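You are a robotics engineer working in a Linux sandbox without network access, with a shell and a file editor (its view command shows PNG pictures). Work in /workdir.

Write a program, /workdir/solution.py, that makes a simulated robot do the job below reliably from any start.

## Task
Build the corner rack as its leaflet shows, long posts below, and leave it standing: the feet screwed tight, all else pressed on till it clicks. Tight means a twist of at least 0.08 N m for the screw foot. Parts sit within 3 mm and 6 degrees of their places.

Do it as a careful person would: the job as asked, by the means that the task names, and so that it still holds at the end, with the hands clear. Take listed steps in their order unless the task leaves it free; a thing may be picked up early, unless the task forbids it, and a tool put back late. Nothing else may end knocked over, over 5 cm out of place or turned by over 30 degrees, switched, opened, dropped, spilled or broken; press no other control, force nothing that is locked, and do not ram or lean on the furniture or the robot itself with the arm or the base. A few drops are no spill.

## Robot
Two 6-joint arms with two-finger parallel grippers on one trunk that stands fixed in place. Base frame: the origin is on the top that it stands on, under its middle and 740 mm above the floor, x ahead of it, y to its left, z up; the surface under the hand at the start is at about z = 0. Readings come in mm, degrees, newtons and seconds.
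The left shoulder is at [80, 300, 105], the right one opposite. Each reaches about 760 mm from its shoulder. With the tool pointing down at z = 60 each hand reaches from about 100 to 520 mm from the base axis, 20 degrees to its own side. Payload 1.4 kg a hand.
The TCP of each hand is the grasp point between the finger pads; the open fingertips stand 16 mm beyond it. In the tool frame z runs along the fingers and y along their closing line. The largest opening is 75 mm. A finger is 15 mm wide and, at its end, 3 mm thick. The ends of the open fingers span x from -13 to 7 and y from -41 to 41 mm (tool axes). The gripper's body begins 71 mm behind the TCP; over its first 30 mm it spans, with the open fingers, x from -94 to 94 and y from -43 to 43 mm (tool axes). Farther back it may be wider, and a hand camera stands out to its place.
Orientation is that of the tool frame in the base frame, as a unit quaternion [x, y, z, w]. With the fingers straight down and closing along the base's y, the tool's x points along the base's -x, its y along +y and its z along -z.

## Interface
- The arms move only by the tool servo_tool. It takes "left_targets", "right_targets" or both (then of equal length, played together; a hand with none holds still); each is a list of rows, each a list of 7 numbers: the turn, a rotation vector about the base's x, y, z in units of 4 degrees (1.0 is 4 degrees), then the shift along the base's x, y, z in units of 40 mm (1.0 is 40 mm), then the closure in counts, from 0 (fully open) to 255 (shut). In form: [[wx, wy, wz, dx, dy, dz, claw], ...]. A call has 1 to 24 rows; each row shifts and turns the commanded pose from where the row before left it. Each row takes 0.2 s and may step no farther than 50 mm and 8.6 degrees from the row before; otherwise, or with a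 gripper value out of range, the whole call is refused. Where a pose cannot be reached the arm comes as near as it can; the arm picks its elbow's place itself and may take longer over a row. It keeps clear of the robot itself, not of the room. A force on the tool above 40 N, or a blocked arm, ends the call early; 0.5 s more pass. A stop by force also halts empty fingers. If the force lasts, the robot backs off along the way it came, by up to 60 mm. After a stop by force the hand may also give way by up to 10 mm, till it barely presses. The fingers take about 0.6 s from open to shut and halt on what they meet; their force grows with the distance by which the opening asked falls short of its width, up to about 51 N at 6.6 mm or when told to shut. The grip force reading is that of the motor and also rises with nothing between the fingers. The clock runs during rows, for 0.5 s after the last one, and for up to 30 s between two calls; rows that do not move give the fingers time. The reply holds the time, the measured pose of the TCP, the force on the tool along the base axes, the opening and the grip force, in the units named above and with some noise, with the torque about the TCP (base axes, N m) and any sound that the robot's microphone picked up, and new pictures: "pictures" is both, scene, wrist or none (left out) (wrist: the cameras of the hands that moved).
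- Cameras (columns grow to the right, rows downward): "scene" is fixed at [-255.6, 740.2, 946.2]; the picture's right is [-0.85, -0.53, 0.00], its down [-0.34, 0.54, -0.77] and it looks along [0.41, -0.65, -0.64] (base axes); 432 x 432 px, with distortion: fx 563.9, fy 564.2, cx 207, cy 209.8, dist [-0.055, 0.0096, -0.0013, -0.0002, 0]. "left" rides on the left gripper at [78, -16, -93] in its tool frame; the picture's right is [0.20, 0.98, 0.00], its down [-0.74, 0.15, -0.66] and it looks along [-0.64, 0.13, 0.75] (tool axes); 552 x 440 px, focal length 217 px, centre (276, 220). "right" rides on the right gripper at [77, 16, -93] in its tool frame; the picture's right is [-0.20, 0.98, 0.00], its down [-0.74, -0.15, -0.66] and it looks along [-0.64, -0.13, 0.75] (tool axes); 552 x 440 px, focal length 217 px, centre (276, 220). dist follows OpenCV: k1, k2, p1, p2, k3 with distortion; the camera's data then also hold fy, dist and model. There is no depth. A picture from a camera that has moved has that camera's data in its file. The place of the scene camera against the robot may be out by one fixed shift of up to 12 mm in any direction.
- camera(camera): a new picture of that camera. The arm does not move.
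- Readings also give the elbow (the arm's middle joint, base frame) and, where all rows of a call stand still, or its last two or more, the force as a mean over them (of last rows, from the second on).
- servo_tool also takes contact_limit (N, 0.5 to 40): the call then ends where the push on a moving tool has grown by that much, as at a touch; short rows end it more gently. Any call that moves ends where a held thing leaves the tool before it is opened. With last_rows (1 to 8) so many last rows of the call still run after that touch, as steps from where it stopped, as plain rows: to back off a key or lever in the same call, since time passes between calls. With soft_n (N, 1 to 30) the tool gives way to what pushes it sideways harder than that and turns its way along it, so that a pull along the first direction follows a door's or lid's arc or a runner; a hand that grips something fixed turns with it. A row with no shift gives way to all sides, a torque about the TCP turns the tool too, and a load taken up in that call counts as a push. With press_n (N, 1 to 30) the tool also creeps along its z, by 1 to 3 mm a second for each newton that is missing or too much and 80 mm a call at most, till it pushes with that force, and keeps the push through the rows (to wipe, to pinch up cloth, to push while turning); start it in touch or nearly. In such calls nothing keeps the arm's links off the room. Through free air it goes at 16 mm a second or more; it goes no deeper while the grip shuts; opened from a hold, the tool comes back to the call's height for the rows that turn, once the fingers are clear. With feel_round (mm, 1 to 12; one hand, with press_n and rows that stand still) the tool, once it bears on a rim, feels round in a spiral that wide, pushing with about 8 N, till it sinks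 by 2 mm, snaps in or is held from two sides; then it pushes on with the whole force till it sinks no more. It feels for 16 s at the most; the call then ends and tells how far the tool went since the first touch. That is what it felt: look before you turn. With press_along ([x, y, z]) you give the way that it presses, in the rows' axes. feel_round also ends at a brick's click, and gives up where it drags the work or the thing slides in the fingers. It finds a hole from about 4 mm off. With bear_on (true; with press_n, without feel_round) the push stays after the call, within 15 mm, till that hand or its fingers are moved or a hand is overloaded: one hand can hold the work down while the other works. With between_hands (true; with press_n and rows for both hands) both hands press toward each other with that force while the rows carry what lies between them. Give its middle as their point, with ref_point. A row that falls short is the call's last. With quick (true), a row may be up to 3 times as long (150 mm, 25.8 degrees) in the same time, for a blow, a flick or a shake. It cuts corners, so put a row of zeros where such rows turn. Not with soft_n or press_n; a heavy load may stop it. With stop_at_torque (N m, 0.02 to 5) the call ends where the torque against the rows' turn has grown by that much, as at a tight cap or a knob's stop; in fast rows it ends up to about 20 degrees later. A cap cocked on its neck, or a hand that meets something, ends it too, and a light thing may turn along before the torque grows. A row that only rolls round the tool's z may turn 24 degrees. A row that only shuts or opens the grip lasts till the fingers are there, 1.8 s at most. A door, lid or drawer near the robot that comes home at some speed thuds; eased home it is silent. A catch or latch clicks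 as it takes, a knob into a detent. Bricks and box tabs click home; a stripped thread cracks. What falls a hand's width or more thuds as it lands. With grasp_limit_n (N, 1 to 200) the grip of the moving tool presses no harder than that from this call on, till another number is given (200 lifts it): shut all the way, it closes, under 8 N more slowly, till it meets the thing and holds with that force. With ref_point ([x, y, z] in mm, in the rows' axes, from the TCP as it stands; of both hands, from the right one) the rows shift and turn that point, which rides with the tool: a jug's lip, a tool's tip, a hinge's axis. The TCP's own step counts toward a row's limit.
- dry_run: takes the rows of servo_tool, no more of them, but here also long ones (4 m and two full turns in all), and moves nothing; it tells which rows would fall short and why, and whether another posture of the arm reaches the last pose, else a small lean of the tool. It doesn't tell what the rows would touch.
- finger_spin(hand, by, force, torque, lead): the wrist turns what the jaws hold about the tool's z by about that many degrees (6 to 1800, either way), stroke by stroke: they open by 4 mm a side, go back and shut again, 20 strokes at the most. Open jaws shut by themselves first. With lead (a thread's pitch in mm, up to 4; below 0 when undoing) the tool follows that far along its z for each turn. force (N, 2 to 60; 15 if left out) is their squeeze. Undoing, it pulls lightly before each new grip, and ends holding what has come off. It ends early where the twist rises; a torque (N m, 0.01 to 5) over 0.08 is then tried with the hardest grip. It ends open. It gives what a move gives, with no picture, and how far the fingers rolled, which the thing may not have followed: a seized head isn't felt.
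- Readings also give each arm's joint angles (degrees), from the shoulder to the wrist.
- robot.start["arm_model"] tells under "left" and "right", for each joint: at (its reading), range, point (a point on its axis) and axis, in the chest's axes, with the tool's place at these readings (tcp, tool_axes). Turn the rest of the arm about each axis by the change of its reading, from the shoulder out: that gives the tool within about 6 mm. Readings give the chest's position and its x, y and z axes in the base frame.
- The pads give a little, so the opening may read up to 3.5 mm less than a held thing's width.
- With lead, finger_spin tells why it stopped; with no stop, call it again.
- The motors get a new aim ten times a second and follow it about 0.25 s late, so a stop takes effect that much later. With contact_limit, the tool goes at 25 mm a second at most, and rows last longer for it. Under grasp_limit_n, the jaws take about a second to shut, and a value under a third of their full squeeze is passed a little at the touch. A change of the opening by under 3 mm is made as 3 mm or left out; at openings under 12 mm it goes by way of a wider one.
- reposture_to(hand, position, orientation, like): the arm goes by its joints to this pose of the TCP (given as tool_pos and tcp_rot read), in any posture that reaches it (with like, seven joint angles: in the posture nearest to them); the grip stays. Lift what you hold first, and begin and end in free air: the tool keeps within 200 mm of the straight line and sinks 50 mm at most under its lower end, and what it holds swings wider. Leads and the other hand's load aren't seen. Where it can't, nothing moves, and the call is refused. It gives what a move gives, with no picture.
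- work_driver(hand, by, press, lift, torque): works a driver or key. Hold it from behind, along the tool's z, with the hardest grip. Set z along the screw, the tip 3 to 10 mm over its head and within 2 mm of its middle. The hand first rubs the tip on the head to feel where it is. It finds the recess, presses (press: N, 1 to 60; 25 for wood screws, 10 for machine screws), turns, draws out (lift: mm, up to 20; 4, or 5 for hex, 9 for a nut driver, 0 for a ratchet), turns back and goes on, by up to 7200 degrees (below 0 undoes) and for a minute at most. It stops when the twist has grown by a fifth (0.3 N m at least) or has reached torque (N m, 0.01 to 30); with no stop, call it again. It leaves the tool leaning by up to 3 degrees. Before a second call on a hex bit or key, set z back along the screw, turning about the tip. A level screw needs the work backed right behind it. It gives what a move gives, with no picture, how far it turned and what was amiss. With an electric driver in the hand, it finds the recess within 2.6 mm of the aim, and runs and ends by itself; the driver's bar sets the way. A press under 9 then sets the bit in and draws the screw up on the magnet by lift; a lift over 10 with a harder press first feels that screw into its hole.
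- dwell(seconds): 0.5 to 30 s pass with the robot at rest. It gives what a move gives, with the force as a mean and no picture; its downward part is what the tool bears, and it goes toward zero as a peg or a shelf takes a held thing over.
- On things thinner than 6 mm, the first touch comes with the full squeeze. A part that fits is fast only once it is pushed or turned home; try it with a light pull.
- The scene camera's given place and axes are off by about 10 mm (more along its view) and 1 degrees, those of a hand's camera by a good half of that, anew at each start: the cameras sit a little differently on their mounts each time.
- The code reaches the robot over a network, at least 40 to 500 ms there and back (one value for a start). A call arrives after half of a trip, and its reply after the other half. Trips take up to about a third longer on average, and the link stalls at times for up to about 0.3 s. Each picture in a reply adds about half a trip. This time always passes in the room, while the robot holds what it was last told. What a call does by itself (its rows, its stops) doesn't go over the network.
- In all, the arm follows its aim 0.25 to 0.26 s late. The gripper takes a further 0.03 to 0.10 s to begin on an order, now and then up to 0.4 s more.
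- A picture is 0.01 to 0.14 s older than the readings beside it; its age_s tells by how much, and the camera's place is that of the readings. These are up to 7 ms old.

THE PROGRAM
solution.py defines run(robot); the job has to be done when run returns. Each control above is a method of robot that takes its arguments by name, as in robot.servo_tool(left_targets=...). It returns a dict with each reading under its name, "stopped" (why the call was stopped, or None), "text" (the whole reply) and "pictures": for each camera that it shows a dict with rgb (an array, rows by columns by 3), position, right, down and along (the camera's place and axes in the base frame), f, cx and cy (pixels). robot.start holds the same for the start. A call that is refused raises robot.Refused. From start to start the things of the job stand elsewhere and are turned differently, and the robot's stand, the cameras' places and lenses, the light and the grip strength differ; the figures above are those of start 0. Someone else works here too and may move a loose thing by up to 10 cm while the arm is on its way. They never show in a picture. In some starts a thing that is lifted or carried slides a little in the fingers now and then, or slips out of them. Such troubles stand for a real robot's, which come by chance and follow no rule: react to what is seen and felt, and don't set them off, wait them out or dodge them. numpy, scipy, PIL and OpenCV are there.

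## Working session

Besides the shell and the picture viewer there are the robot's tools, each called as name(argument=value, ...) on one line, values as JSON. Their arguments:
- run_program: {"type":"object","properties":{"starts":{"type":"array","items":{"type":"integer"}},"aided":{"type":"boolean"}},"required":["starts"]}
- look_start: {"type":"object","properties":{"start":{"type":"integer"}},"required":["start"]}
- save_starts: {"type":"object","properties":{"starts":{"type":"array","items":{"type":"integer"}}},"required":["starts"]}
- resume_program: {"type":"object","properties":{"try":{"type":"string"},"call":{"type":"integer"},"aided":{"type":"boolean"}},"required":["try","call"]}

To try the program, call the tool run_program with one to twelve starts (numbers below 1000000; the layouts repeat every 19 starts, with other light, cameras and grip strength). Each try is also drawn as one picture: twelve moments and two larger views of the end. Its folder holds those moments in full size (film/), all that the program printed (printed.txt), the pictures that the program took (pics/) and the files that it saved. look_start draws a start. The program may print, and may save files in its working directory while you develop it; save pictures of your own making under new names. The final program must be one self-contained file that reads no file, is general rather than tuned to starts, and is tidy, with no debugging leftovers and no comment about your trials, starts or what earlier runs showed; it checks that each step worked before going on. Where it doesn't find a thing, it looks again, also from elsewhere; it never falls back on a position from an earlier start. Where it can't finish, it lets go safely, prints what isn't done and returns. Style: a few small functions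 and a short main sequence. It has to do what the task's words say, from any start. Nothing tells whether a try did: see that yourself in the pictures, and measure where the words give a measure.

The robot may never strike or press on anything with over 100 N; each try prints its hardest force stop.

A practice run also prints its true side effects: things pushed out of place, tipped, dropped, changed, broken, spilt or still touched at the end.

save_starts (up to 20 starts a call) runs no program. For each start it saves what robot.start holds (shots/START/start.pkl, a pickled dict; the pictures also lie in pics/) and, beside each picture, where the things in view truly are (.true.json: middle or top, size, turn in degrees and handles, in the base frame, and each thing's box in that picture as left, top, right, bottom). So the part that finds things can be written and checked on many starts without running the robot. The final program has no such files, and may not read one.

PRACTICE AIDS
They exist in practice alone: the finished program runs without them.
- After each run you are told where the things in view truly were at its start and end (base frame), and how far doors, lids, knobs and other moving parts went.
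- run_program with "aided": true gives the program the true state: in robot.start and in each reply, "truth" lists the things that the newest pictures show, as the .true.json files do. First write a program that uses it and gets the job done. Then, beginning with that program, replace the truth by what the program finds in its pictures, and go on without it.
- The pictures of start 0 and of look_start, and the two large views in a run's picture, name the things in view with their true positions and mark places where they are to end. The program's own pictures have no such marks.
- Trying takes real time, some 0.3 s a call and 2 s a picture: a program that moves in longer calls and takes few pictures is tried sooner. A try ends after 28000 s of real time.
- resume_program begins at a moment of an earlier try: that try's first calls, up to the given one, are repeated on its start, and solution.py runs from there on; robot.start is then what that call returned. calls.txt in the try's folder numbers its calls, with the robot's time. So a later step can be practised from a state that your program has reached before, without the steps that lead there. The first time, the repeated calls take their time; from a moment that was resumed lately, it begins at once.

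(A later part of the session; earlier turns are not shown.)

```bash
    poses = turn(1, {TRAY: 0, TOP_TRAY: 0, RAIL: 72}.get(part.shape, 90)) @ turn(2, np.arange(0, 360, 2) * (len(equals(part.shape)) > 1))
    T = poses[np.argmax(poses[:, 2] @ part.pose[2, :4].clip(-1, 1) * 1)] @ shift(*-part.shape.middle)
    return shift(z=-place(T, np.vstack(part.shape.pieces))[:, 2].min()) @ T
'''.replace('poses[:, 2] @ part.pose[2, :4].clip(-1, 1) * 1','poses[:, 2, :3] @ part.pose[2, :3]'))
redef('k_rack','detour_cost','''
def detour_cost(errand):
    """The cost of an errand if its part is first laid down somewhere handy."""
    from_above = lean(lying(errand.part) @ errand.ways[:, None] @ errand.grips.tool).max(0) > 158
    return errand.grips.style[from_above].min(initial=np.inf) + (30 if lean(errand.part.pose) < 30 else 8)
''')
sub('k_rack','''    tray, = scene.named("grey tray")
''','''    tray = scene.the("grey tray")
''')
sub('k_rack','''                errand = foresee(scene, sites[k], step)
                cost += min(errand.cost, detour_cost(errand)) if step not in (8, 9, 10) else detour_cost(errand) / 4
                log.append(round(float(errand.cost), 1))  # DEV
''','''                errands = foresee(scene, sites[k], step)
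                detour = min(map(detour_cost, errands))
                cost += detour / 4 if STEPS[step][0] == "finial" else min(errands[0].cost, detour)
                log.append((round(float(errands[0].cost), 1), round(float(detour), 1)))  # DEV
''')
s=open('src/k_rack.py').read(); s=s[:s.index('def lay_ready(')]+'''def free_up(scene, part):
    """Ways to lift a part; one that is hemmed in is first pushed out."""
    if "tray" in part.name:
        return grips_for(part.shape)
    for tolerated in (5, 5, 5, 6, 6, 7, 8, np.inf):
        grips = rough_grips(part)
        if min(best_ways(arm, grips, part.pose, scene.obstacles(arm, part), 1).style.min(initial=np.inf) for arm in scene.arms) < tolerated:
            return grips
        try:
            push_out(scene, part)
        except Unreachable:
            continue
        park_both(scene)
        take_stock(scene, part.middle)
    raise Trouble(f"the fingers cannot get round the {part.name}")


def lay_ready(scene, errands, keep_free=()):
    """Lays a part down so that one of its errands becomes easy."""
    part, count = errands[0].part, 2500

    def awkwardness(T):
        in_the_way = keep_free and clearances([(part.shape, T[None])], keep_free).min() < 15
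        return np.inf if in_the_way else min(errand.plan(T)[0] for errand in errands)

    grips = free_up(scene, part)
    x, y, yaw = RANDOM.uniform([130, -520, 0], [540, 260, 360], (count, 3)).T
    spots = shift(x, y) @ turn(2, yaw) @ lying(part)
    reach = np.abs(norm(spots[:, :3, 3] - min(errands, key=detour_cost).arm.base) - 290)
    relocate(scene, part, spots[np.argsort(reach + norm(spots[:, :3, 3] - part.middle) / 3)], awkwardness, grips)


def clear_site(scene, site):
    """Lays out the rail and the finials that are near the site, so that they can be fetched once the rack stands."""
    footprint = [(TRAY, shift(z=-FOOT_HEIGHT) @ site)]
    for step, part in zip((11, 8, 9, 10), scene.named("guard rail") + scene.named("finial")):
        apart = TRAY.distance(place(inv(footprint[0][1]) @ part.pose, part.shape.skin), 200).min()
        errands = foresee(scene, site, step, part) if apart < 110 else None
        if errands and (apart < 15 or errands[0].cost > 12):
            lay_ready(scene, errands, footprint)


def stand_up(scene):
    """Stands the grey tray on its feet where the rack is best built."""
    tray, site = scene.the("grey tray"), choose_site(scene)
    clear_site(scene, site)
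    if lean(tray.pose) > 90:
        turn_over(scene, tray, site)
    elif norm(gap(tray.pose, site, TRAY.middle)) > 20:
        relocate(scene, tray, site[None], lambda T: 0, grips_for(TRAY))
    if lean(tray.pose) > 6:
        raise Trouble("the grey tray does not stand on its feet")


def take_for(scene, name, goal):
    """Picks up a part in a way that suits its goal, laying it down differently first if need be."""
    for _ in range(3):
        errands = errands_for(scene, scene.loose(name), goal)
        if errands[0].cost < min(12 + min(map(detour_cost, errands)), 99):
            print("==", name, errands[0].arm.name, errands[0].part.middle, round(errands[0].cost, 1), "tilt", round(180 - lean(errands[0].grip.tool)))  # DEV
            fetch(scene, errands[0].arm, errands[0].part, errands[0].grip)
            return errands[0].arm, errands[0].part
        lay_ready(scene, [errand for errand in errands if errand.part is errands[0].part])
    raise Trouble(f"the {name} cannot be taken in a way that suits its place")


def line_up(scene, arm, part, tray, goal):
    """Measures a held part against the tray under it, with both hands' cameras."""
    arm.settle(shift(z=RISE) @ goal @ inv(part.offset), 3)
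    shots, points = [arm.look()], place(goal, part.shape.skin[::len(part.shape.skin) // 30])
    for reading in choose_views(scene, arm.other, points, 1, [part], [shots[0].camera[:3, 3]]):
        travel(scene, arm.other, reading)
        shots.append(arm.other.look())
    measure_together(scene, arm, part, tray, shots)
    park(scene, arm.other)


def put_in(scene, name, tray, seat):
    """Brings a part and lowers it into its sockets. Returns it, with the hand that still holds it."""
    arm, part = take_for(scene, name, tray.pose @ seat)
    goal = carry(scene, arm, part, tray.pose @ seat)
    seat, point = inv(tray.pose) @ goal, push_point(part)
    for _ in range(4):
        line_up(scene, arm, part, tray, tray.pose @ seat)
        if touch_down(arm, tray.pose @ seat @ inv(part.offset), spot(part.offset, point)) < 8:
            part.fit(tray, seat)
            return arm, part
    raise Trouble(f"the {name} does not go into its socket")


def push_point(part):
    """The point of a part that lies in the middle of its pegs or sockets."""
    lower_end = np.array([0, 0, 2 * part.shape.middle[2] * ("post" in part.name and lean(part.pose) > 90)])
    return np.r_[SOCKETS.mean(0), FLOOR_TOP] if "tray" in part.name else lower_end


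def push_costs(arm, tools):
    """How much a push that makes a part click would strain the arm's joints."""
    return np.nan_to_num(np.abs(arm.strain(tools, 22 * UP, TIP)).max(-1), nan=np.inf)


def push_till_click(arm, part):
    """Pushes down from where the tool is, ever harder. The part is fast once a click is heard."""
    tool, clicks = arm.pose, arm.link.snaps
    for force in range(10, 33, 4):
        aim = arm.leaning(shift(z=gap(arm.pose, tool, TIP)[5].clip(-6, 0)) @ tool, -force * UP, TIP)
        if np.abs(aim - arm.reading).max() < 14 and not part.fast:
            arm.follow([aim], 4, 2)
            part.fast = arm.link.snaps > clicks
            print("      push", force, part.fast, gap(arm.pose, tool, TIP), arm.read("ft_force"), np.abs(arm.aim - arm.reading).max().round(1)) if part.fast or force == 30 else 0  # DEV
    arm.follow([arm.model.reading_for(tool)], 6)


def press_from_above(scene, part):
    """Presses a tray on with the fingertips, or takes a new grip on another part and pushes that home."""
    options = []
    for arm in scene.arms:
        if "tray" in part.name:
            tools = inv(part.pose) @ shift(z=2) @ touches(arm, place(part.pose, [push_point(part)]), np.arange(0, 50, 8))
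            grips, obstacles = Grips.of(tools, 0, 0, SHUT), scene.obstacles(arm)
        else:
            grips, obstacles = grips_for(part.shape), scene.obstacles(arm, part)
        for way in equals(part.shape):
            ways = best_ways(arm, grips._replace(tool=way @ grips.tool), part.pose, obstacles, 1000)
            costs = ways.style + push_costs(arm, part.pose @ ways.tool) / 2
            options += [(costs.min(), arm, ways.only(costs.argmin()))] if len(costs) else []
    if not options:
        raise Trouble(f"no hand can press on the {part.name}")
    cost, arm, grip = min(options, key=lambda option: option[0])
    print("   press", part.name, arm.name, round(cost, 1), "tilt", round(180 - lean(part.pose @ grip.tool)), push_costs(arm, part.pose @ grip.tool))  # DEV
    if "tray" in part.name:
        touch_down(arm, hover_over(scene, arm, part, part.pose @ grip.tool), TIP)
    else:
        grasp(scene, arm, part, grip)
    push_till_click(arm, part)
    release(arm, grip.opening)


def press_on(scene, name, tray_name, seat):
    """Does one step of the leaflet: sets a part in its place and pushes till it clicks."""
    tray = scene.the(tray_name)
    part = scene.seated(tray, seat)
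    if part is None:
        arm, part = put_in(scene, name, tray, seat)
        if "tray" not in name and push_costs(arm, arm.pose) < 11:
            push_till_click(arm, part)
        release(arm, part.grip.opening)
    if not part.fast:
        park_both(scene)
        press_from_above(scene, part)
    if not part.fast:
        raise Missing(part, "did not click")
'''
open('src/k_rack.py','w').write(s)
sub('h_skills','''    def __init__(self, part):
        super().__init__(f"the {part.name} is not where it was")
        self.part = part
''','''    def __init__(self, part, what="is not where it was"):
        super().__init__(f"the {part.name} {what}")
        self.part = part


class Unreachable(Trouble):
    """The fingers cannot get at a part."""
''')
sub('h_skills','raise Trouble(f"the fingers cannot get at the {part.name}")','raise Unreachable(f"the fingers cannot get at the {part.name}")')
sub('h_skills','''def refit(''','''def park_both(scene):
    for arm in sorted(scene.arms, key=lambda a: -a.pose[2, 3]):
        park(scene, arm)


def refit(''')
open('src/l_main.py','w').write('''

# ---------------------------------------------------------------- the job

def free_hands(scene):
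    """Takes both hands away. What they hold goes back to where it came from; what they have dropped counts as lost."""
    held = {part.carrier: part for part in scene.parts if part.carrier in scene.arms}
    for arm in sorted(scene.arms, key=lambda a: (a in held, a is scene.arms[0])):
        part = held.get(arm)
        if part and arm.opening > 0.4 * part.grip.width:
            set_down(scene, arm, part, part.origin)
        elif part:
            part.hand_to(None)
            part.pose, part.lost = shift(z=10 - part.middle[2]) @ part.pose, True
            arm.open_to(part.grip.opening)
        elif arm.claw == 255:
            release(arm, arm.opening + SPARE)
        elif scene.free(arm, arm.reading[None])[0] < MARGIN:
            arm.follow([arm.reading], 15)
            arm.glide(arm.pose @ shift(z=-BACK / 2))
    park_both(scene)


def level_rack(scene):
    """Takes out the lean and the height that measurements have given to the grey tray and all that is on it."""
    grey = scene.the("grey tray")
    top = max((p for p in scene.parts if "tray" in p.name and p.root is grey), key=lambda p: p.middle[2])
    if min(lean(grey.pose), 180 - lean(grey.pose)) < 5:
        rise = (inv(grey.pose) @ top.pose)[2, 3] + FOOT_HEIGHT * (lean(grey.pose) < 90)
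        top.shift_to(shift(z=rise) @ laid_flat(top.pose, TRAY))


def persist(scene, step, *arguments):
    """Does a step; after any trouble it frees the hands, looks again and takes the step up anew."""
    trouble = None
    for _ in range(7):
        try:
            if trouble:
                free_hands(scene)
                suspects = [p for p in scene.parts if p.lost] + [getattr(trouble, "part", scene.the("grey tray"))]
                take_stock(scene, suspects[0].middle)
            level_rack(scene)
            step(scene, *arguments)
            return free_hands(scene)
        except Trouble as caught:
            trouble = caught
            print(f"{trouble}; trying again")
            _tb.print_exc(file=_lf[0], limit=-4) if isinstance(trouble, Stopped) else 0  # DEV
    raise trouble


def leaflet(scene):
    """The steps of the job in their order, each with its name."""
    tray, arm = scene.the("grey tray"), scene.arms[1]
    sockets = sorted(SOCKETS, key=lambda socket: norm(spot(tray.pose, [*socket, 0]) - arm.base))
    return [*[("foot", screw_foot, socket) for socket in sockets], ("turning the grey tray over", stand_up),
            *[(step[0], press_on, *step) for step in STEPS]]


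def run(robot):
    scene, to_do = None, [("all of the rack",)]
    try:
        scene = first_stock(Link(robot))
        to_do = leaflet(scene)
        while to_do:
            persist(scene, *to_do[0][1:])
            to_do.pop(0)
        print("The rack stands: the feet are tight and all else has clicked home.")
    except Trouble as trouble:
        print(f"Stopping, as {trouble}. Not done: {', '.join(step[0] for step in to_do)}.")
        if scene:
            with contextlib.suppress(Trouble):
                free_hands(scene)
''')
# dev: state with new attributes
sub('dev.py',"p.offset,p.fitted) for p in sc.parts]","p.offset,p.fitted,p.fast) for p in sc.parts]")
sub('dev.py',"for n,sh,c,T,f in st['parts']: sc.parts.append(Part(n,globals()[sh],T)); sc.parts[-1].fitted=f","for n,sh,c,T,f,*g in st['parts']: sc.parts.append(Part(n,globals()[sh],T)); sc.parts[-1].fitted=f; sc.parts[-1].fast=g[0] if g else f")
sub('dev.py',"for p,(n,sh,c,T,f) in zip","for p,(n,sh,c,T,f,*g) in zip")
E
cat > xf.py <<'E'
def experiment(robot):
    x=X(robot); sc=x.scene; steps=leaflet(sc); n=sum(p.fast for p in sc.parts); n+=n>3 or lean(sc.the('grey tray').pose)<90
    if 'STATE' not in globals(): x.mark('stock')
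    for k,step in list(enumerate(steps))[n:globals().get('UPTO',99)]:
        print('STEP',k,step[0],'call',len(robot.log)-1,'t',x.link.state['time']); persist(sc,*step[1:]); x.mark(k)
    say('DONE')
E
./build.sh; cat > t.py <<'E'
from off import *
import sys,lib
def fetch(sc,arm,part,grip): pass
def set_down(sc,arm,part,goal): part.carrier,part.offset=None,goal
def push_out(sc,part):
    old=lib.travel,lib.measure
    class Done(Exception): pass
    arm=sc.arms[1]; mv=[]
    def stop(w):
        fr=sys._getframe(1).f_locals; mv.append(fr['stroke']-7*unit(fr['stroke'])); raise Done
    for a in sc.arms: a.open_to=stop
    try: _po(sc,part)
    except Done: part.pose=shift(*mv[0])@part.pose
_po=lib.push_out
lib.fetch=fetch; lib.set_down=set_down; lib.park=lambda *a:None; lib.push_out=push_out; lib.take_stock=lambda *a:None
for st in map(int,sys.argv[1:]):
    sc,L,R=stock(st); tray=sc.the('grey tray'); print('== START',st,'rail',sc.the('guard rail').middle); t0=time.time()
    try:
        for socket,foot in zip(SOCKETS,sc.named('foot')): foot.fit(tray,shift(*socket,12)@turn(0,180)); foot.fast=True
        tray.pose=handy_spots(tray,SOCKETS[0])[sc.room_for(tray,handy_spots(tray,SOCKETS[0]))>20][0]
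        site=choose_site(sc); t1=time.time()
        clear_site(sc,site); plan_handover(sc,tray,site); tray.pose=site
        for name,tn,seat in STEPS:
            arm,part=take_for(sc,name,sc.the(tn).pose@seat); part.fit(sc.the(tn),seat)
        print('   OK %.0f %.0f s'%(t1-t0,time.time()-t1),flush=True)
    except Trouble as e: print('   FAIL',e,flush=True)
E
export OMP_NUM_THREADS=1 OPENBLAS_NUM_THREADS=1; (python3 t.py 0 1 2 3 4 5 6 7 8 9 > /tmp/a.txt 2>&1 &) ; timeout 560 python3 t.py 10 11 12 13 14 15 16 17 18 > /tmp/b.txt 2>&1; grep -v 'post\|handover' /tmp/a.txt | cut -c1-170 | head -50
```

```text
== START 0 rail [ 451.  -481.     5.7]
   site 300 -120 75 6.3 26.5 [(inf, 9.0), (2.2, inf), (1.4, 30.4), (inf, 10.2), (4.4, 10.2), (inf, 10.3)]
== pink tray right [266.8 128.9  15. ] 1.4 tilt 24
== white tray left [461.3 124.2  15. ] 2.2 tilt 36
== finial right [ 198.6 -199.9   10.5] 4.7 tilt 72
   relocate finial right [ 217.5 -393.6   10.5] [ 402.4 -224.    10.5] [14.2 11.9 13.9 11.8 12. ]
== finial right [ 402.4 -224.    10.5] 5.0 tilt 80
   relocate finial right [ 548.3 -391.7   10.5] [166.3  47.4  10.5] [17.7 14.1 10.6 15.5 13.9]
== finial right [166.3  47.4  10.5] 4.5 tilt 80
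   relocate guard rail right [ 451.  -481.     5.7] [164.9 -90.    3.8] [10.6  9.5  9.9  9.6  8.4]
== guard rail right [164.9 -90.    3.8] 4.0 tilt 61
   OK 30 21 s
== START 1 rail [ 451.1 -183.3    4.1]
   site 300 -140 60 6.3 26.0 [(inf, 9.0), (1.6, inf), (1.4, 30.4), (inf, 10.2), (inf, 10.2), (inf, 10.3)]
   relocate guard rail right [ 451.1 -183.3    4.1] [ 368.3 -271.2    3.8] [8.6 8.5 8.4 8.6 9.1 6.4 6.4 6.7 6.6 6.6]
== pink tray right [173.5  56.3  15. ] 1.4 tilt 24
== white tray right [404.2  61.3  15. ] 1.6 tilt 24
   relocate finial right [ 148.3 -430.1   10.5] [153.1  45.2  10.5] [ 9.9  9.3 12.   9.6 11.6]
== finial right [153.1  45.2  10.5] 4.4 tilt 90
   relocate finial right [ 453.3 -354.3   10.5] [ 425.1 -297.9   10.5] [ 9.3 13.1  8.9  9.8  8.7]
== finial right [ 425.1 -297.9   10.5] 4.8 tilt 80
   relocate finial right [ 545.5 -461.9   10.5] [ 425.9 -308.1   10.5] [12.1 10.9 10.  13.3 14.5]
== finial right [ 425.9 -308.1   10.5] 5.3 tilt 80
== guard rail right [ 368.3 -271.2    3.8] 4.6 tilt 61
   OK 28 18 s
== START 2 rail [ 515.4 -361.7   14.3]
   site 400 -40 75 6.3 20.5 [(3.3, 9.0), (1.9, inf), (1.4, inf), (inf, 10.3), (4.4, 10.2), (inf, 10.1)]
== pink tray right [208.7 154.   15. ] 1.4 tilt 36
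== white tray left [445.9 185.8  15. ] 1.9 tilt 36
   relocate finial right [ 215.3 -210.2   10.5] [175.2  40.9  10.5] [11.2  8.5 12.3  9.  11.7  8.1  7.   6.8  6.9  8.3]
== finial right [175.2  40.9  10.5] 4.0 tilt 90
== finial left [244.4 -46.5  10.5] 4.4 tilt 90
   push out finial [ 321.5 -438.5   10.5] [-29.3   6.2   0. ] 10.624226709208132
   push out finial [ 292.1 -432.3   10.5] [-99.8   7.    0. ] 8.828121701729062
   push out finial [ 222.3 -427.4   10.5] [-28.2  10.3   0. ] 14.221925951204845
   relocate finial right [ 194.1 -417.1   10.5] [ 260.2 -111.6   10.5] [15.6 14.4 10.8 13.2 13.7]
== finial right [ 260.2 -111.6   10.5] 3.8 tilt 64
== guard rail right [ 515.4 -361.7   14.3] 3.3 tilt 47
   OK 26 22 s
== START 3 rail [ 488.4 -410.5   27.6]
   site 320 -140 210 6.9 19.8 [(0.9, inf), (2.8, inf), (1.6, 30.6), (inf, 10.2), (4.7, 10.2), (inf, 10.2)]
== pink tray right [171.9  55.4  15. ] 1.6 tilt 24
== white tray right [405.6  85.1  15. ] 2.8 tilt 36
   relocate finial right [ 197.3 -414.6   10.5] [170.8  22.9  10.5] [9.9 9.7 9.1 7.1 8.4]
== finial left [170.8  22.9  10.5] 3.5 tilt 72
== finial right [ 494.3 -221.3   10.5] 4.7 tilt 80
   push out finial [ 302.  -524.2   10.5] [-219.5   15.3    0. ] 8.747045317542785
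   push out finial [ 232.2 -519.3   10.5] [-88.3  46.9   0. ] 8.314806028777737
   relocate finial right [ 170.4 -486.4   10.5] [ 160.4 -467.4   10.5] [ 8.4  9.2 10.6 12.7 12.7]
== finial right [ 160.4 -467.4   10.5] 4.2 tilt 72
```

```bash
cd /workdir; grep -h 'START\|OK\|FAIL\|Error' /tmp/a.txt /tmp/b.txt; ps aux | grep t.py | head; wc -l src/*.py
```

```text
== START 0 rail [ 451.  -481.     5.7]
   OK 30 21 s
== START 1 rail [ 451.1 -183.3    4.1]
   OK 28 18 s
== START 2 rail [ 515.4 -361.7   14.3]
   OK 26 22 s
== START 3 rail [ 488.4 -410.5   27.6]
   OK 20 16 s
== START 4 rail [493.3 -99.7   4. ]
   FAIL the fingers cannot get round the finial
== START 5 rail [ 488.2 -411.2   28.2]
   OK 32 116 s
== START 6 rail [ 509.1 -376.3    3.8]
   OK 41 31 s
== START 7 rail [ 487.7 -447.6   28. ]
   OK 20 37 s
== START 8 rail [ 459.3 -292.9   23.9]
   FAIL the fingers cannot get round the finial
== START 9 rail [ 489.9 -311.    24.4]
   OK 22 51 s
== START 10 rail [ 465.7 -316.3   24.7]
   OK 38 33 s
== START 11 rail [ 203.1 -137.1    3.9]
   FAIL there is no better place for the guard rail
== START 12 rail [ 275.7 -108.8    3.9]
   OK 17 7 s
== START 13 rail [ 458.3 -316.1   24.2]
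   OK 21 19 s
== START 14 rail [ 402.3 -420.2   24.6]
   OK 18 24 s
== START 15 rail [ 457.9 -420.5   28.7]
   FAIL the fingers cannot get round the finial
== START 16 rail [ 421.5 -390.4   15.9]
   FAIL there is no better place for the guard rail
== START 17 rail [ 434.5 -401.3   28.8]
   OK 30 26 s
agent     5389  0.0  0.0   4320  2660 ?        S    21:28   0:00 grep t.py
   139 src/a_geo.py
   201 src/b_shapes.py
   209 src/c_vision.py
   162 src/d_find.py
   116 src/e_calib.py
   165 src/f_arm.py
   270 src/g_plan.py
   214 src/h_skills.py
   106 src/h_stock.py
   140 src/i_feet.py
    43 src/j_flip.py
   226 src/k_rack.py
    73 src/l_main.py
  2064 total
```

```bash
cd /workdir; cat src/a_geo.py src/b_shapes.py
```

```text
"""Builds the corner rack: feet, long posts, pink tray, short posts, white tray, finials, guard rail.

Lengths are in mm and poses are 4 x 4 matrices in the base frame. The arms are first calibrated on the
trays' hole patterns; every part is then measured in the hand cameras before it is gripped or set in.
"""
import collections
import contextlib
import functools
import itertools

import cv2
import numpy as np
from scipy.linalg import block_diag
from scipy.ndimage import gaussian_filter, map_coordinates
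from scipy.optimize import least_squares
from scipy.spatial import ConvexHull, cKDTree
from scipy.spatial.transform import Rotation

UP = np.array([0.0, 0.0, 1.0])


class Trouble(Exception):
    """A step that could not be done."""


# ---------------------------------------------------------------- poses

def turn(axis, degrees):
    """Turn about axis 0, 1 or 2; an array of angles gives an array of poses."""
    a = np.radians(degrees)
    i, j = (axis + 1) % 3, (axis + 2) % 3
    T = np.tile(np.eye(4), np.shape(a) + (1, 1))
    T[..., i, i] = T[..., j, j] = np.cos(a)
    T[..., j, i], T[..., i, j] = np.sin(a), -np.sin(a)
    return T


def shift(x=0.0, y=0.0, z=0.0):
    p = np.stack(np.broadcast_arrays(x, y, z), -1)
    T = np.tile(np.eye(4), p.shape[:-1] + (1, 1))
    T[..., :3, 3] = p
    return T


def pose(R, p):
    T = shift(*p)
    T[:3, :3] = R
    return T


def inv(T):
    return np.linalg.inv(T)


def place(T, points):
    """Points (n x 3) carried by one pose or by an array of poses."""
    return np.asarray(points, float) @ np.swapaxes(T[..., :3, :3], -1, -2) + T[..., None, :3, 3]


def spot(T, point):
    return place(T, [point])[..., 0, :]


def nudge(T, step, about=(0, 0, 0)):
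    """T turned (degrees) about its own point and shifted, both along the base axes."""
    c = spot(T, about)
    return pose(Rotation.from_rotvec(step[:3], degrees=True).as_matrix(), c + step[3:]) @ shift(*-c) @ T


def gap(A, B, about=(0, 0, 0)):
    """The step that nudges B onto A."""
    w = Rotation.from_matrix((A @ inv(B))[..., :3, :3]).as_rotvec(degrees=True)
    return np.concatenate([w, spot(A, about) - spot(B, about)], -1)


def norm(v):
    return np.linalg.norm(v, axis=-1)


def unit(v):
    return v / (norm(v)[..., None] + 1e-12)


def heading(v):
    return np.degrees(np.arctan2(v[..., 1], v[..., 0]))


def lean(T):
    """Degrees between a pose's z axis and the vertical."""
    return np.degrees(np.arccos(np.clip(T[..., 2, 2], -1, 1)))


def grid(*ranges):
    return [g.ravel() for g in np.meshgrid(*ranges, indexing="ij")]


# ---------------------------------------------------------------- arm kinematics
# Joints: swing, shoulder, elbow, wrist pitch, wrist side, roll.

UPPER_ARM, FOREARM, ELBOW_KINK, WRIST = 264.0, 252.2, 13.77, 74.0
SHOULDER, TCP_FROM_WRIST = (20.0, 0.0, 105.0), np.array([44.0, 0.0, 166.3])
JOINT_LOW = np.array([-120.0, -88, 2, -88, -88, -118])
JOINT_HIGH = np.array([120.0, 118, 175, 88, 88, 118])


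def links(base, q):
    """Poses of the shoulder, elbow, pitch joint, side joint and tool."""
    q = np.moveaxis(np.asarray(q, float), -1, 0)
    shoulder = shift(*base) @ turn(2, q[0]) @ shift(*SHOULDER) @ turn(1, q[1])
    elbow = shoulder @ shift(z=UPPER_ARM) @ turn(1, q[2] - ELBOW_KINK)
    pitch = elbow @ shift(z=FOREARM) @ turn(1, q[3] + ELBOW_KINK)
    side = pitch @ shift(z=WRIST) @ turn(0, q[4])
    return shoulder, elbow, pitch, side, side @ turn(2, q[5]) @ shift(*TCP_FROM_WRIST)


def joints_for(base, T):
    """Joint angles for tool poses; NaN where the arm is too short."""
    wrist = spot(T, -TCP_FROM_WRIST) - base
    swing = heading(wrist)
    R = (turn(2, -swing) @ T)[..., :3, :3]
    pitch = np.arctan2(R[..., 0, 2], R[..., 2, 2]) % (2 * np.pi)
    side, roll = np.arcsin(np.clip(-R[..., 1, 2], -1, 1)), np.arctan2(R[..., 1, 0], R[..., 1, 1])
    out = norm(wrist[..., :2]) - SHOULDER[0] - WRIST * np.sin(pitch)
    up = wrist[..., 2] - SHOULDER[2] - WRIST * np.cos(pitch)
    cosine = (out ** 2 + up ** 2 - UPPER_ARM ** 2 - FOREARM ** 2) / (2 * UPPER_ARM * FOREARM)
    bend = np.arccos(np.where(np.abs(cosine) <= 1, cosine, np.nan))
    upper = np.arctan2(out, up) - np.arctan2(FOREARM * np.sin(bend), UPPER_ARM + FOREARM * np.cos(bend))
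    elbow = bend + np.radians(ELBOW_KINK)
    return np.degrees(np.stack([np.radians(swing), upper, elbow, pitch - upper - elbow, side, roll], -1))


def joint_room(q):
    """Degrees left to the nearest joint limit."""
    return np.nan_to_num(np.minimum(q - JOINT_LOW, JOINT_HIGH - q).min(-1), nan=-99.0)


def tool_at(point, toward, tilt=0.0, roll=0.0, side=0.0):
    """Tool pose: straight down, then tilted so that the fingers point along the heading `toward`."""
    return shift(*point) @ turn(2, toward) @ turn(1, 180 - np.asarray(tilt)) @ turn(0, side) @ turn(2, roll)


# ---------------------------------------------------------------- shapes

FAR = 25.0


def arc(radius, z, degrees, centre=(0, 0)):
    a = np.radians(degrees)
    return np.c_[centre[0] + radius * np.cos(a), centre[1] + radius * np.sin(a), np.full(len(a), z)]


def barrel(*profile, centre=(0, 0)):
    """Corners of a round piece, from (radius, z) pairs."""
    return np.vstack([arc(r, z, np.arange(0, 360, 12), centre) for r, z in profile])


def box(xs, ys, zs):
    return np.array(list(itertools.product(xs, ys, zs)), float)


def slab(outline, *heights):
    return np.array([[p[0], p[1], z] for p in outline for z in heights])


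def edge(points):
    """A sharp edge as rows of point and direction."""
    return np.c_[points, unit(np.gradient(points, axis=0, edge_order=2))]


def rim(radius, z, centre, count):
    return edge(arc(radius, z, np.arange(-1, count + 1) * 360 / count, centre))[1:-1]


def surface(corners, spacing):
    """Points spread evenly over a convex piece."""
    points = []
    for triangle in corners[ConvexHull(corners).simplices]:
        a, b, c = np.roll(triangle, 1 - norm(triangle - np.roll(triangle, 1, 0)).argmin(), 0)
        u, v = grid(*[np.linspace(0, 1, int(norm(side) * 1.5 / spacing) + 2) for side in (b - a, c - a)])
        points.append((a + u[:, None] * (b - a)) * (1 - v[:, None]) + v[:, None] * c)
    points = np.vstack(points)
    points = points[np.argsort(-norm(points - corners.mean(0)))]
    return points[np.unique(np.floor(points / spacing).astype(int) @ [1, 1000, 1000000], return_index=True)[1]]


class Shape:
    """A union of convex pieces. It is seen by its sharp edges, or by its outline in a colour (`tint`)."""

    def __init__(self, pieces, spacing=4.0, edges=None, tint=None):
        self.pieces, self.edges, self.tint = pieces, edges, tint
        self.planes = [np.unique(ConvexHull(p).equations.round(5), axis=0) for p in pieces]
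        spacings = np.broadcast_to(spacing, len(pieces))
        skins, corners = [surface(*pair) for pair in zip(pieces, spacings)], np.vstack(pieces)
        self.skin, self.pads = np.vstack(skins), np.repeat(np.maximum(spacings - 4, 0) / 2, list(map(len, skins)))
        self.middle, self.half = (corners.min(0) + corners.max(0)) / 2, np.ptp(corners, axis=0) / 2
        self.reach = norm(corners - self.middle).max()

    def distance(self, points, far=FAR):
        """A lower bound of the points' distance from the shape, below zero inside; rough beyond `far`."""
        distance = np.maximum.reduce([np.abs(points[..., k] - self.middle[k]) - self.half[k] for k in range(3)])
        near = distance < far
        if near.any():
            closest = np.minimum.reduce([(p[:, :3] @ points[near].T + p[:, 3:]).max(0) for p in self.planes])
            distance[near] = np.maximum(closest, distance[near])
        return distance

    def hides(self, eye, points, slack=1.5):
        """Which points lie behind the shape as seen from the eye, all in the shape's frame."""
        rays, hidden = points - eye, np.zeros(len(points), bool)
        length = norm(rays)
        near = norm(np.cross(rays, self.middle - eye)) < self.reach * length
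        for planes in self.planes if near.any() else []:
            slope = rays[near] @ planes[:, :3].T + 1e-9
            hit = -(planes[:, :3] @ eye + planes[:, 3]) / slope
            enter, leave = np.where(slope < 0, hit, 0).max(1), np.where(slope > 0, hit, 9).min(1)
            hidden[near] |= (enter < leave) & (enter < 1 - slack / length[near])
        return hidden


# A tray's frame: origin under its corner socket, x along its middle line, z up when it stands upright.
SIDE = 128.5
SOCKETS = np.array([[0, 0], [1, 1], [1, -1]]) * SIDE / np.sqrt(2)
RAIL_SOCKETS = np.array([[113.6, 57.9], [113.6, -57.9]])
TRAY_HEIGHT, WALL_TOP, FLOOR_TOP = 30.0, 27.6, 2.7
DRAINS = np.vstack([arc(r, 0, np.linspace(-33, 33, n))
                    for r, n in ((35.1, 3), (55.2, 5), (75.3, 7), (95.4, 9), (113.4, 9))])


def side_wall(sign, offset, z, lengths):
    return place(turn(2, 45 * sign), [[s, sign * offset, z] for s in lengths])


def tray_shape(rail_sockets=False):
    walls = [np.vstack([side_wall(s, d, 0, (0, SIDE)) for d in (9.0, 6.5)]) for s in (1, -1)]
    walls += [np.vstack([arc(SIDE + d, 0, [a, a + 15]) for d in (9.5, 7.0)]) for a in range(-45, 45, 15)]
    pieces = [slab(w, 0, WALL_TOP) for w in walls] + [slab(np.vstack(walls), 0, FLOOR_TOP)]
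    pieces += [barrel((10.4, 0), (10.4, TRAY_HEIGHT), centre=c) for c in SOCKETS]
    edges = [rim(r, z, c, 8) for c in DRAINS for r, z in ((2.7, 0.6), (3.2, FLOOR_TOP))]
    edges += [rim(8.7, z, c, 32) for c in SOCKETS for z in (0, TRAY_HEIGHT)]
    for out, z in ((9.0, 0.3), (9.0, WALL_TOP), (6.4, WALL_TOP)):
        edges += [edge(side_wall(s, out, z, np.linspace(14, SIDE - 14, 20))) for s in (1, -1)]
        edges += [edge(arc(SIDE + out, z, np.linspace(-38, 38, 36)))]
    if rail_sockets:
        pieces += [barrel((6.0, 0), (6.0, TRAY_HEIGHT), centre=c) for c in RAIL_SOCKETS]
        edges += [rim(4.9, TRAY_HEIGHT, c, 16) for c in RAIL_SOCKETS]
    return Shape(pieces, 7, np.vstack(edges))


TRAY, TOP_TRAY = tray_shape(), tray_shape(rail_sockets=True)

BRASS, BLACK = np.array([0.0, 1.0, -1.0]), np.full(3, -1 / 3)


def post_shape(length):
    return Shape([barrel((6.2, 0), (7, 1), (7, length - 1), (6.2, length))], tint=BRASS)


def rail_shape(radius=3.2, height=44.2, mitre=6.0):
    """The guard rail; its origin lies between the ends of its legs."""
    x, y = RAIL_SOCKETS[0]
    bend, spread = np.hypot(x, y), np.degrees(np.arctan2(y, x))
    bar = arc(bend, height, np.linspace(-1, 1, 7) * (spread - np.degrees(mitre / bend)), (-x, 0))
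    line = np.vstack([[[0, -y, 0], [0, -y, height - mitre]], bar, [[0, y, height - mitre], [0, y, 0]]])
    pieces = []
    for a, b in zip(line, line[1:]):
        along = Rotation.align_vectors([b - a], [UP])[0].as_matrix()
        pieces.append(place(pose(along, a), barrel((radius, 0), (radius, norm(b - a)))[::2]))
    return Shape(pieces, tint=BRASS)


# Feet and finials have their origin at the peg's end and posts at one end, with z along the axis.
FOOT = Shape([barrel((7, 0), (7, 12)), barrel((13.6, 12), (13.6, 28))], tint=BLACK)
FINIAL = Shape([barrel((6.2, 0), (7, 1), (7, 12)), barrel((10.5, 12), (10.5, 21), (9.3, 25.5), (6, 28.8), (2, 30))], tint=BRASS)
LONG_POST, SHORT_POST, RAIL = post_shape(108), post_shape(76), rail_shape()

# The wooden block holds the parts in rows of three holes.
BLOCK_TOP, BLOCK_COLUMNS, BLOCK_ROWS = 21.0, (56, 0, -56), {"foot": -105, "finial": -49, "short post": 7, "long post": 63}


def block_shape():
    edges = [edge(np.linspace([-135, y, z], [135, y, z], 50)) for y in (-84, 84) for z in (0.5, BLOCK_TOP)]
    edges += [edge(np.linspace([x, -76, z], [x, 76, z], 30)) for x in (-142, 142) for z in (0.5, BLOCK_TOP)]
    edges += [rim(7.7, BLOCK_TOP, (BLOCK_ROWS["finial"], y), 24) for y in BLOCK_COLUMNS]
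    return Shape([box((-142, 142), (-84, 84), (0, BLOCK_TOP))], 50, np.vstack(edges))


BLOCK = block_shape()

# A finger's frame is the tool's, moved out to its pad; it is given for the finger on the +y side.
FINGER_LAYERS = [box((-8, 6), (0, 3), [17]), box((-26, 6), (0, 7), [0]), box((-46, 7), (0, 14), [-20]),
                 box((-68, 8), (0, 30), [-37]), box((-100, 10), (0, 30), [-50, -65])]
FINGERS = {sign: Shape([np.vstack(pair) * [1, sign, 1] for pair in zip(FINGER_LAYERS, FINGER_LAYERS[1:])], [4, 7, 10, 15])
           for sign in (1, -1)}
PALM = Shape([box((-95, 14), (-46, 46), (-85, -62))], 16)
FINGERTIP, OPEN = np.array([4.8, 39.7, 17.2]), 75.0
CAMERAS = {name: Shape([box((68, 102), (y - 16, y + 16), (-124, -90)), box((-16, 75), (y - 14, y + 14), (-130, -100))], 16)
           for name, y in (("left", -16), ("right", 16))}
GRIP_MOTOR = Shape([barrel((30, -180), (30, -85), centre=(-44, 0))[::2]], 20)
SIDE_MOTOR = Shape([box((-84, 32), (-32, 32), (-34, 32))], 24)
LINKS = [Shape([barrel((r, -25), (r, length + 20))[::2]], 28) for r, length in ((42, UPPER_ARM), (36, FOREARM), (34, 30))]


class Part:
    """A thing on the table, in the rack or in a hand; its pose is kept relative to what carries it."""

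    def __init__(self, name, shape, T):
        self.name, self.shape, self.carrier, self.offset = name, shape, None, T
        self.lost = self.fitted = self.fast = False
        self.origin, self.grip, self.turned = T, None, 0

    @property
    def pose(self):
        return self.offset if self.carrier is None else self.carrier.pose @ self.offset

    @pose.setter
    def pose(self, T):
        self.offset = T if self.carrier is None else inv(self.carrier.pose) @ T

    @property
    def middle(self):
        return spot(self.pose, self.shape.middle)

    @property
    def root(self):
        """The part itself, or the tray that it is fitted to and that moves with it as one."""
        return self.carrier.root if self.fitted else self

    def shift_to(self, T):
        """Puts the part at a pose, together with all that it is fitted to."""
        self.root.pose = T @ inv(self.pose) @ self.root.pose

    def rides_on(self, carrier):
        return self is carrier or self.carrier is carrier or isinstance(self.carrier, Part) and self.carrier.rides_on(carrier)

    def fit(self, tray, seat):
        self.carrier, self.offset, self.fitted = tray, seat, True

    def hand_to(self, carrier):
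        T, self.carrier = self.pose, carrier
        self.pose = T
```

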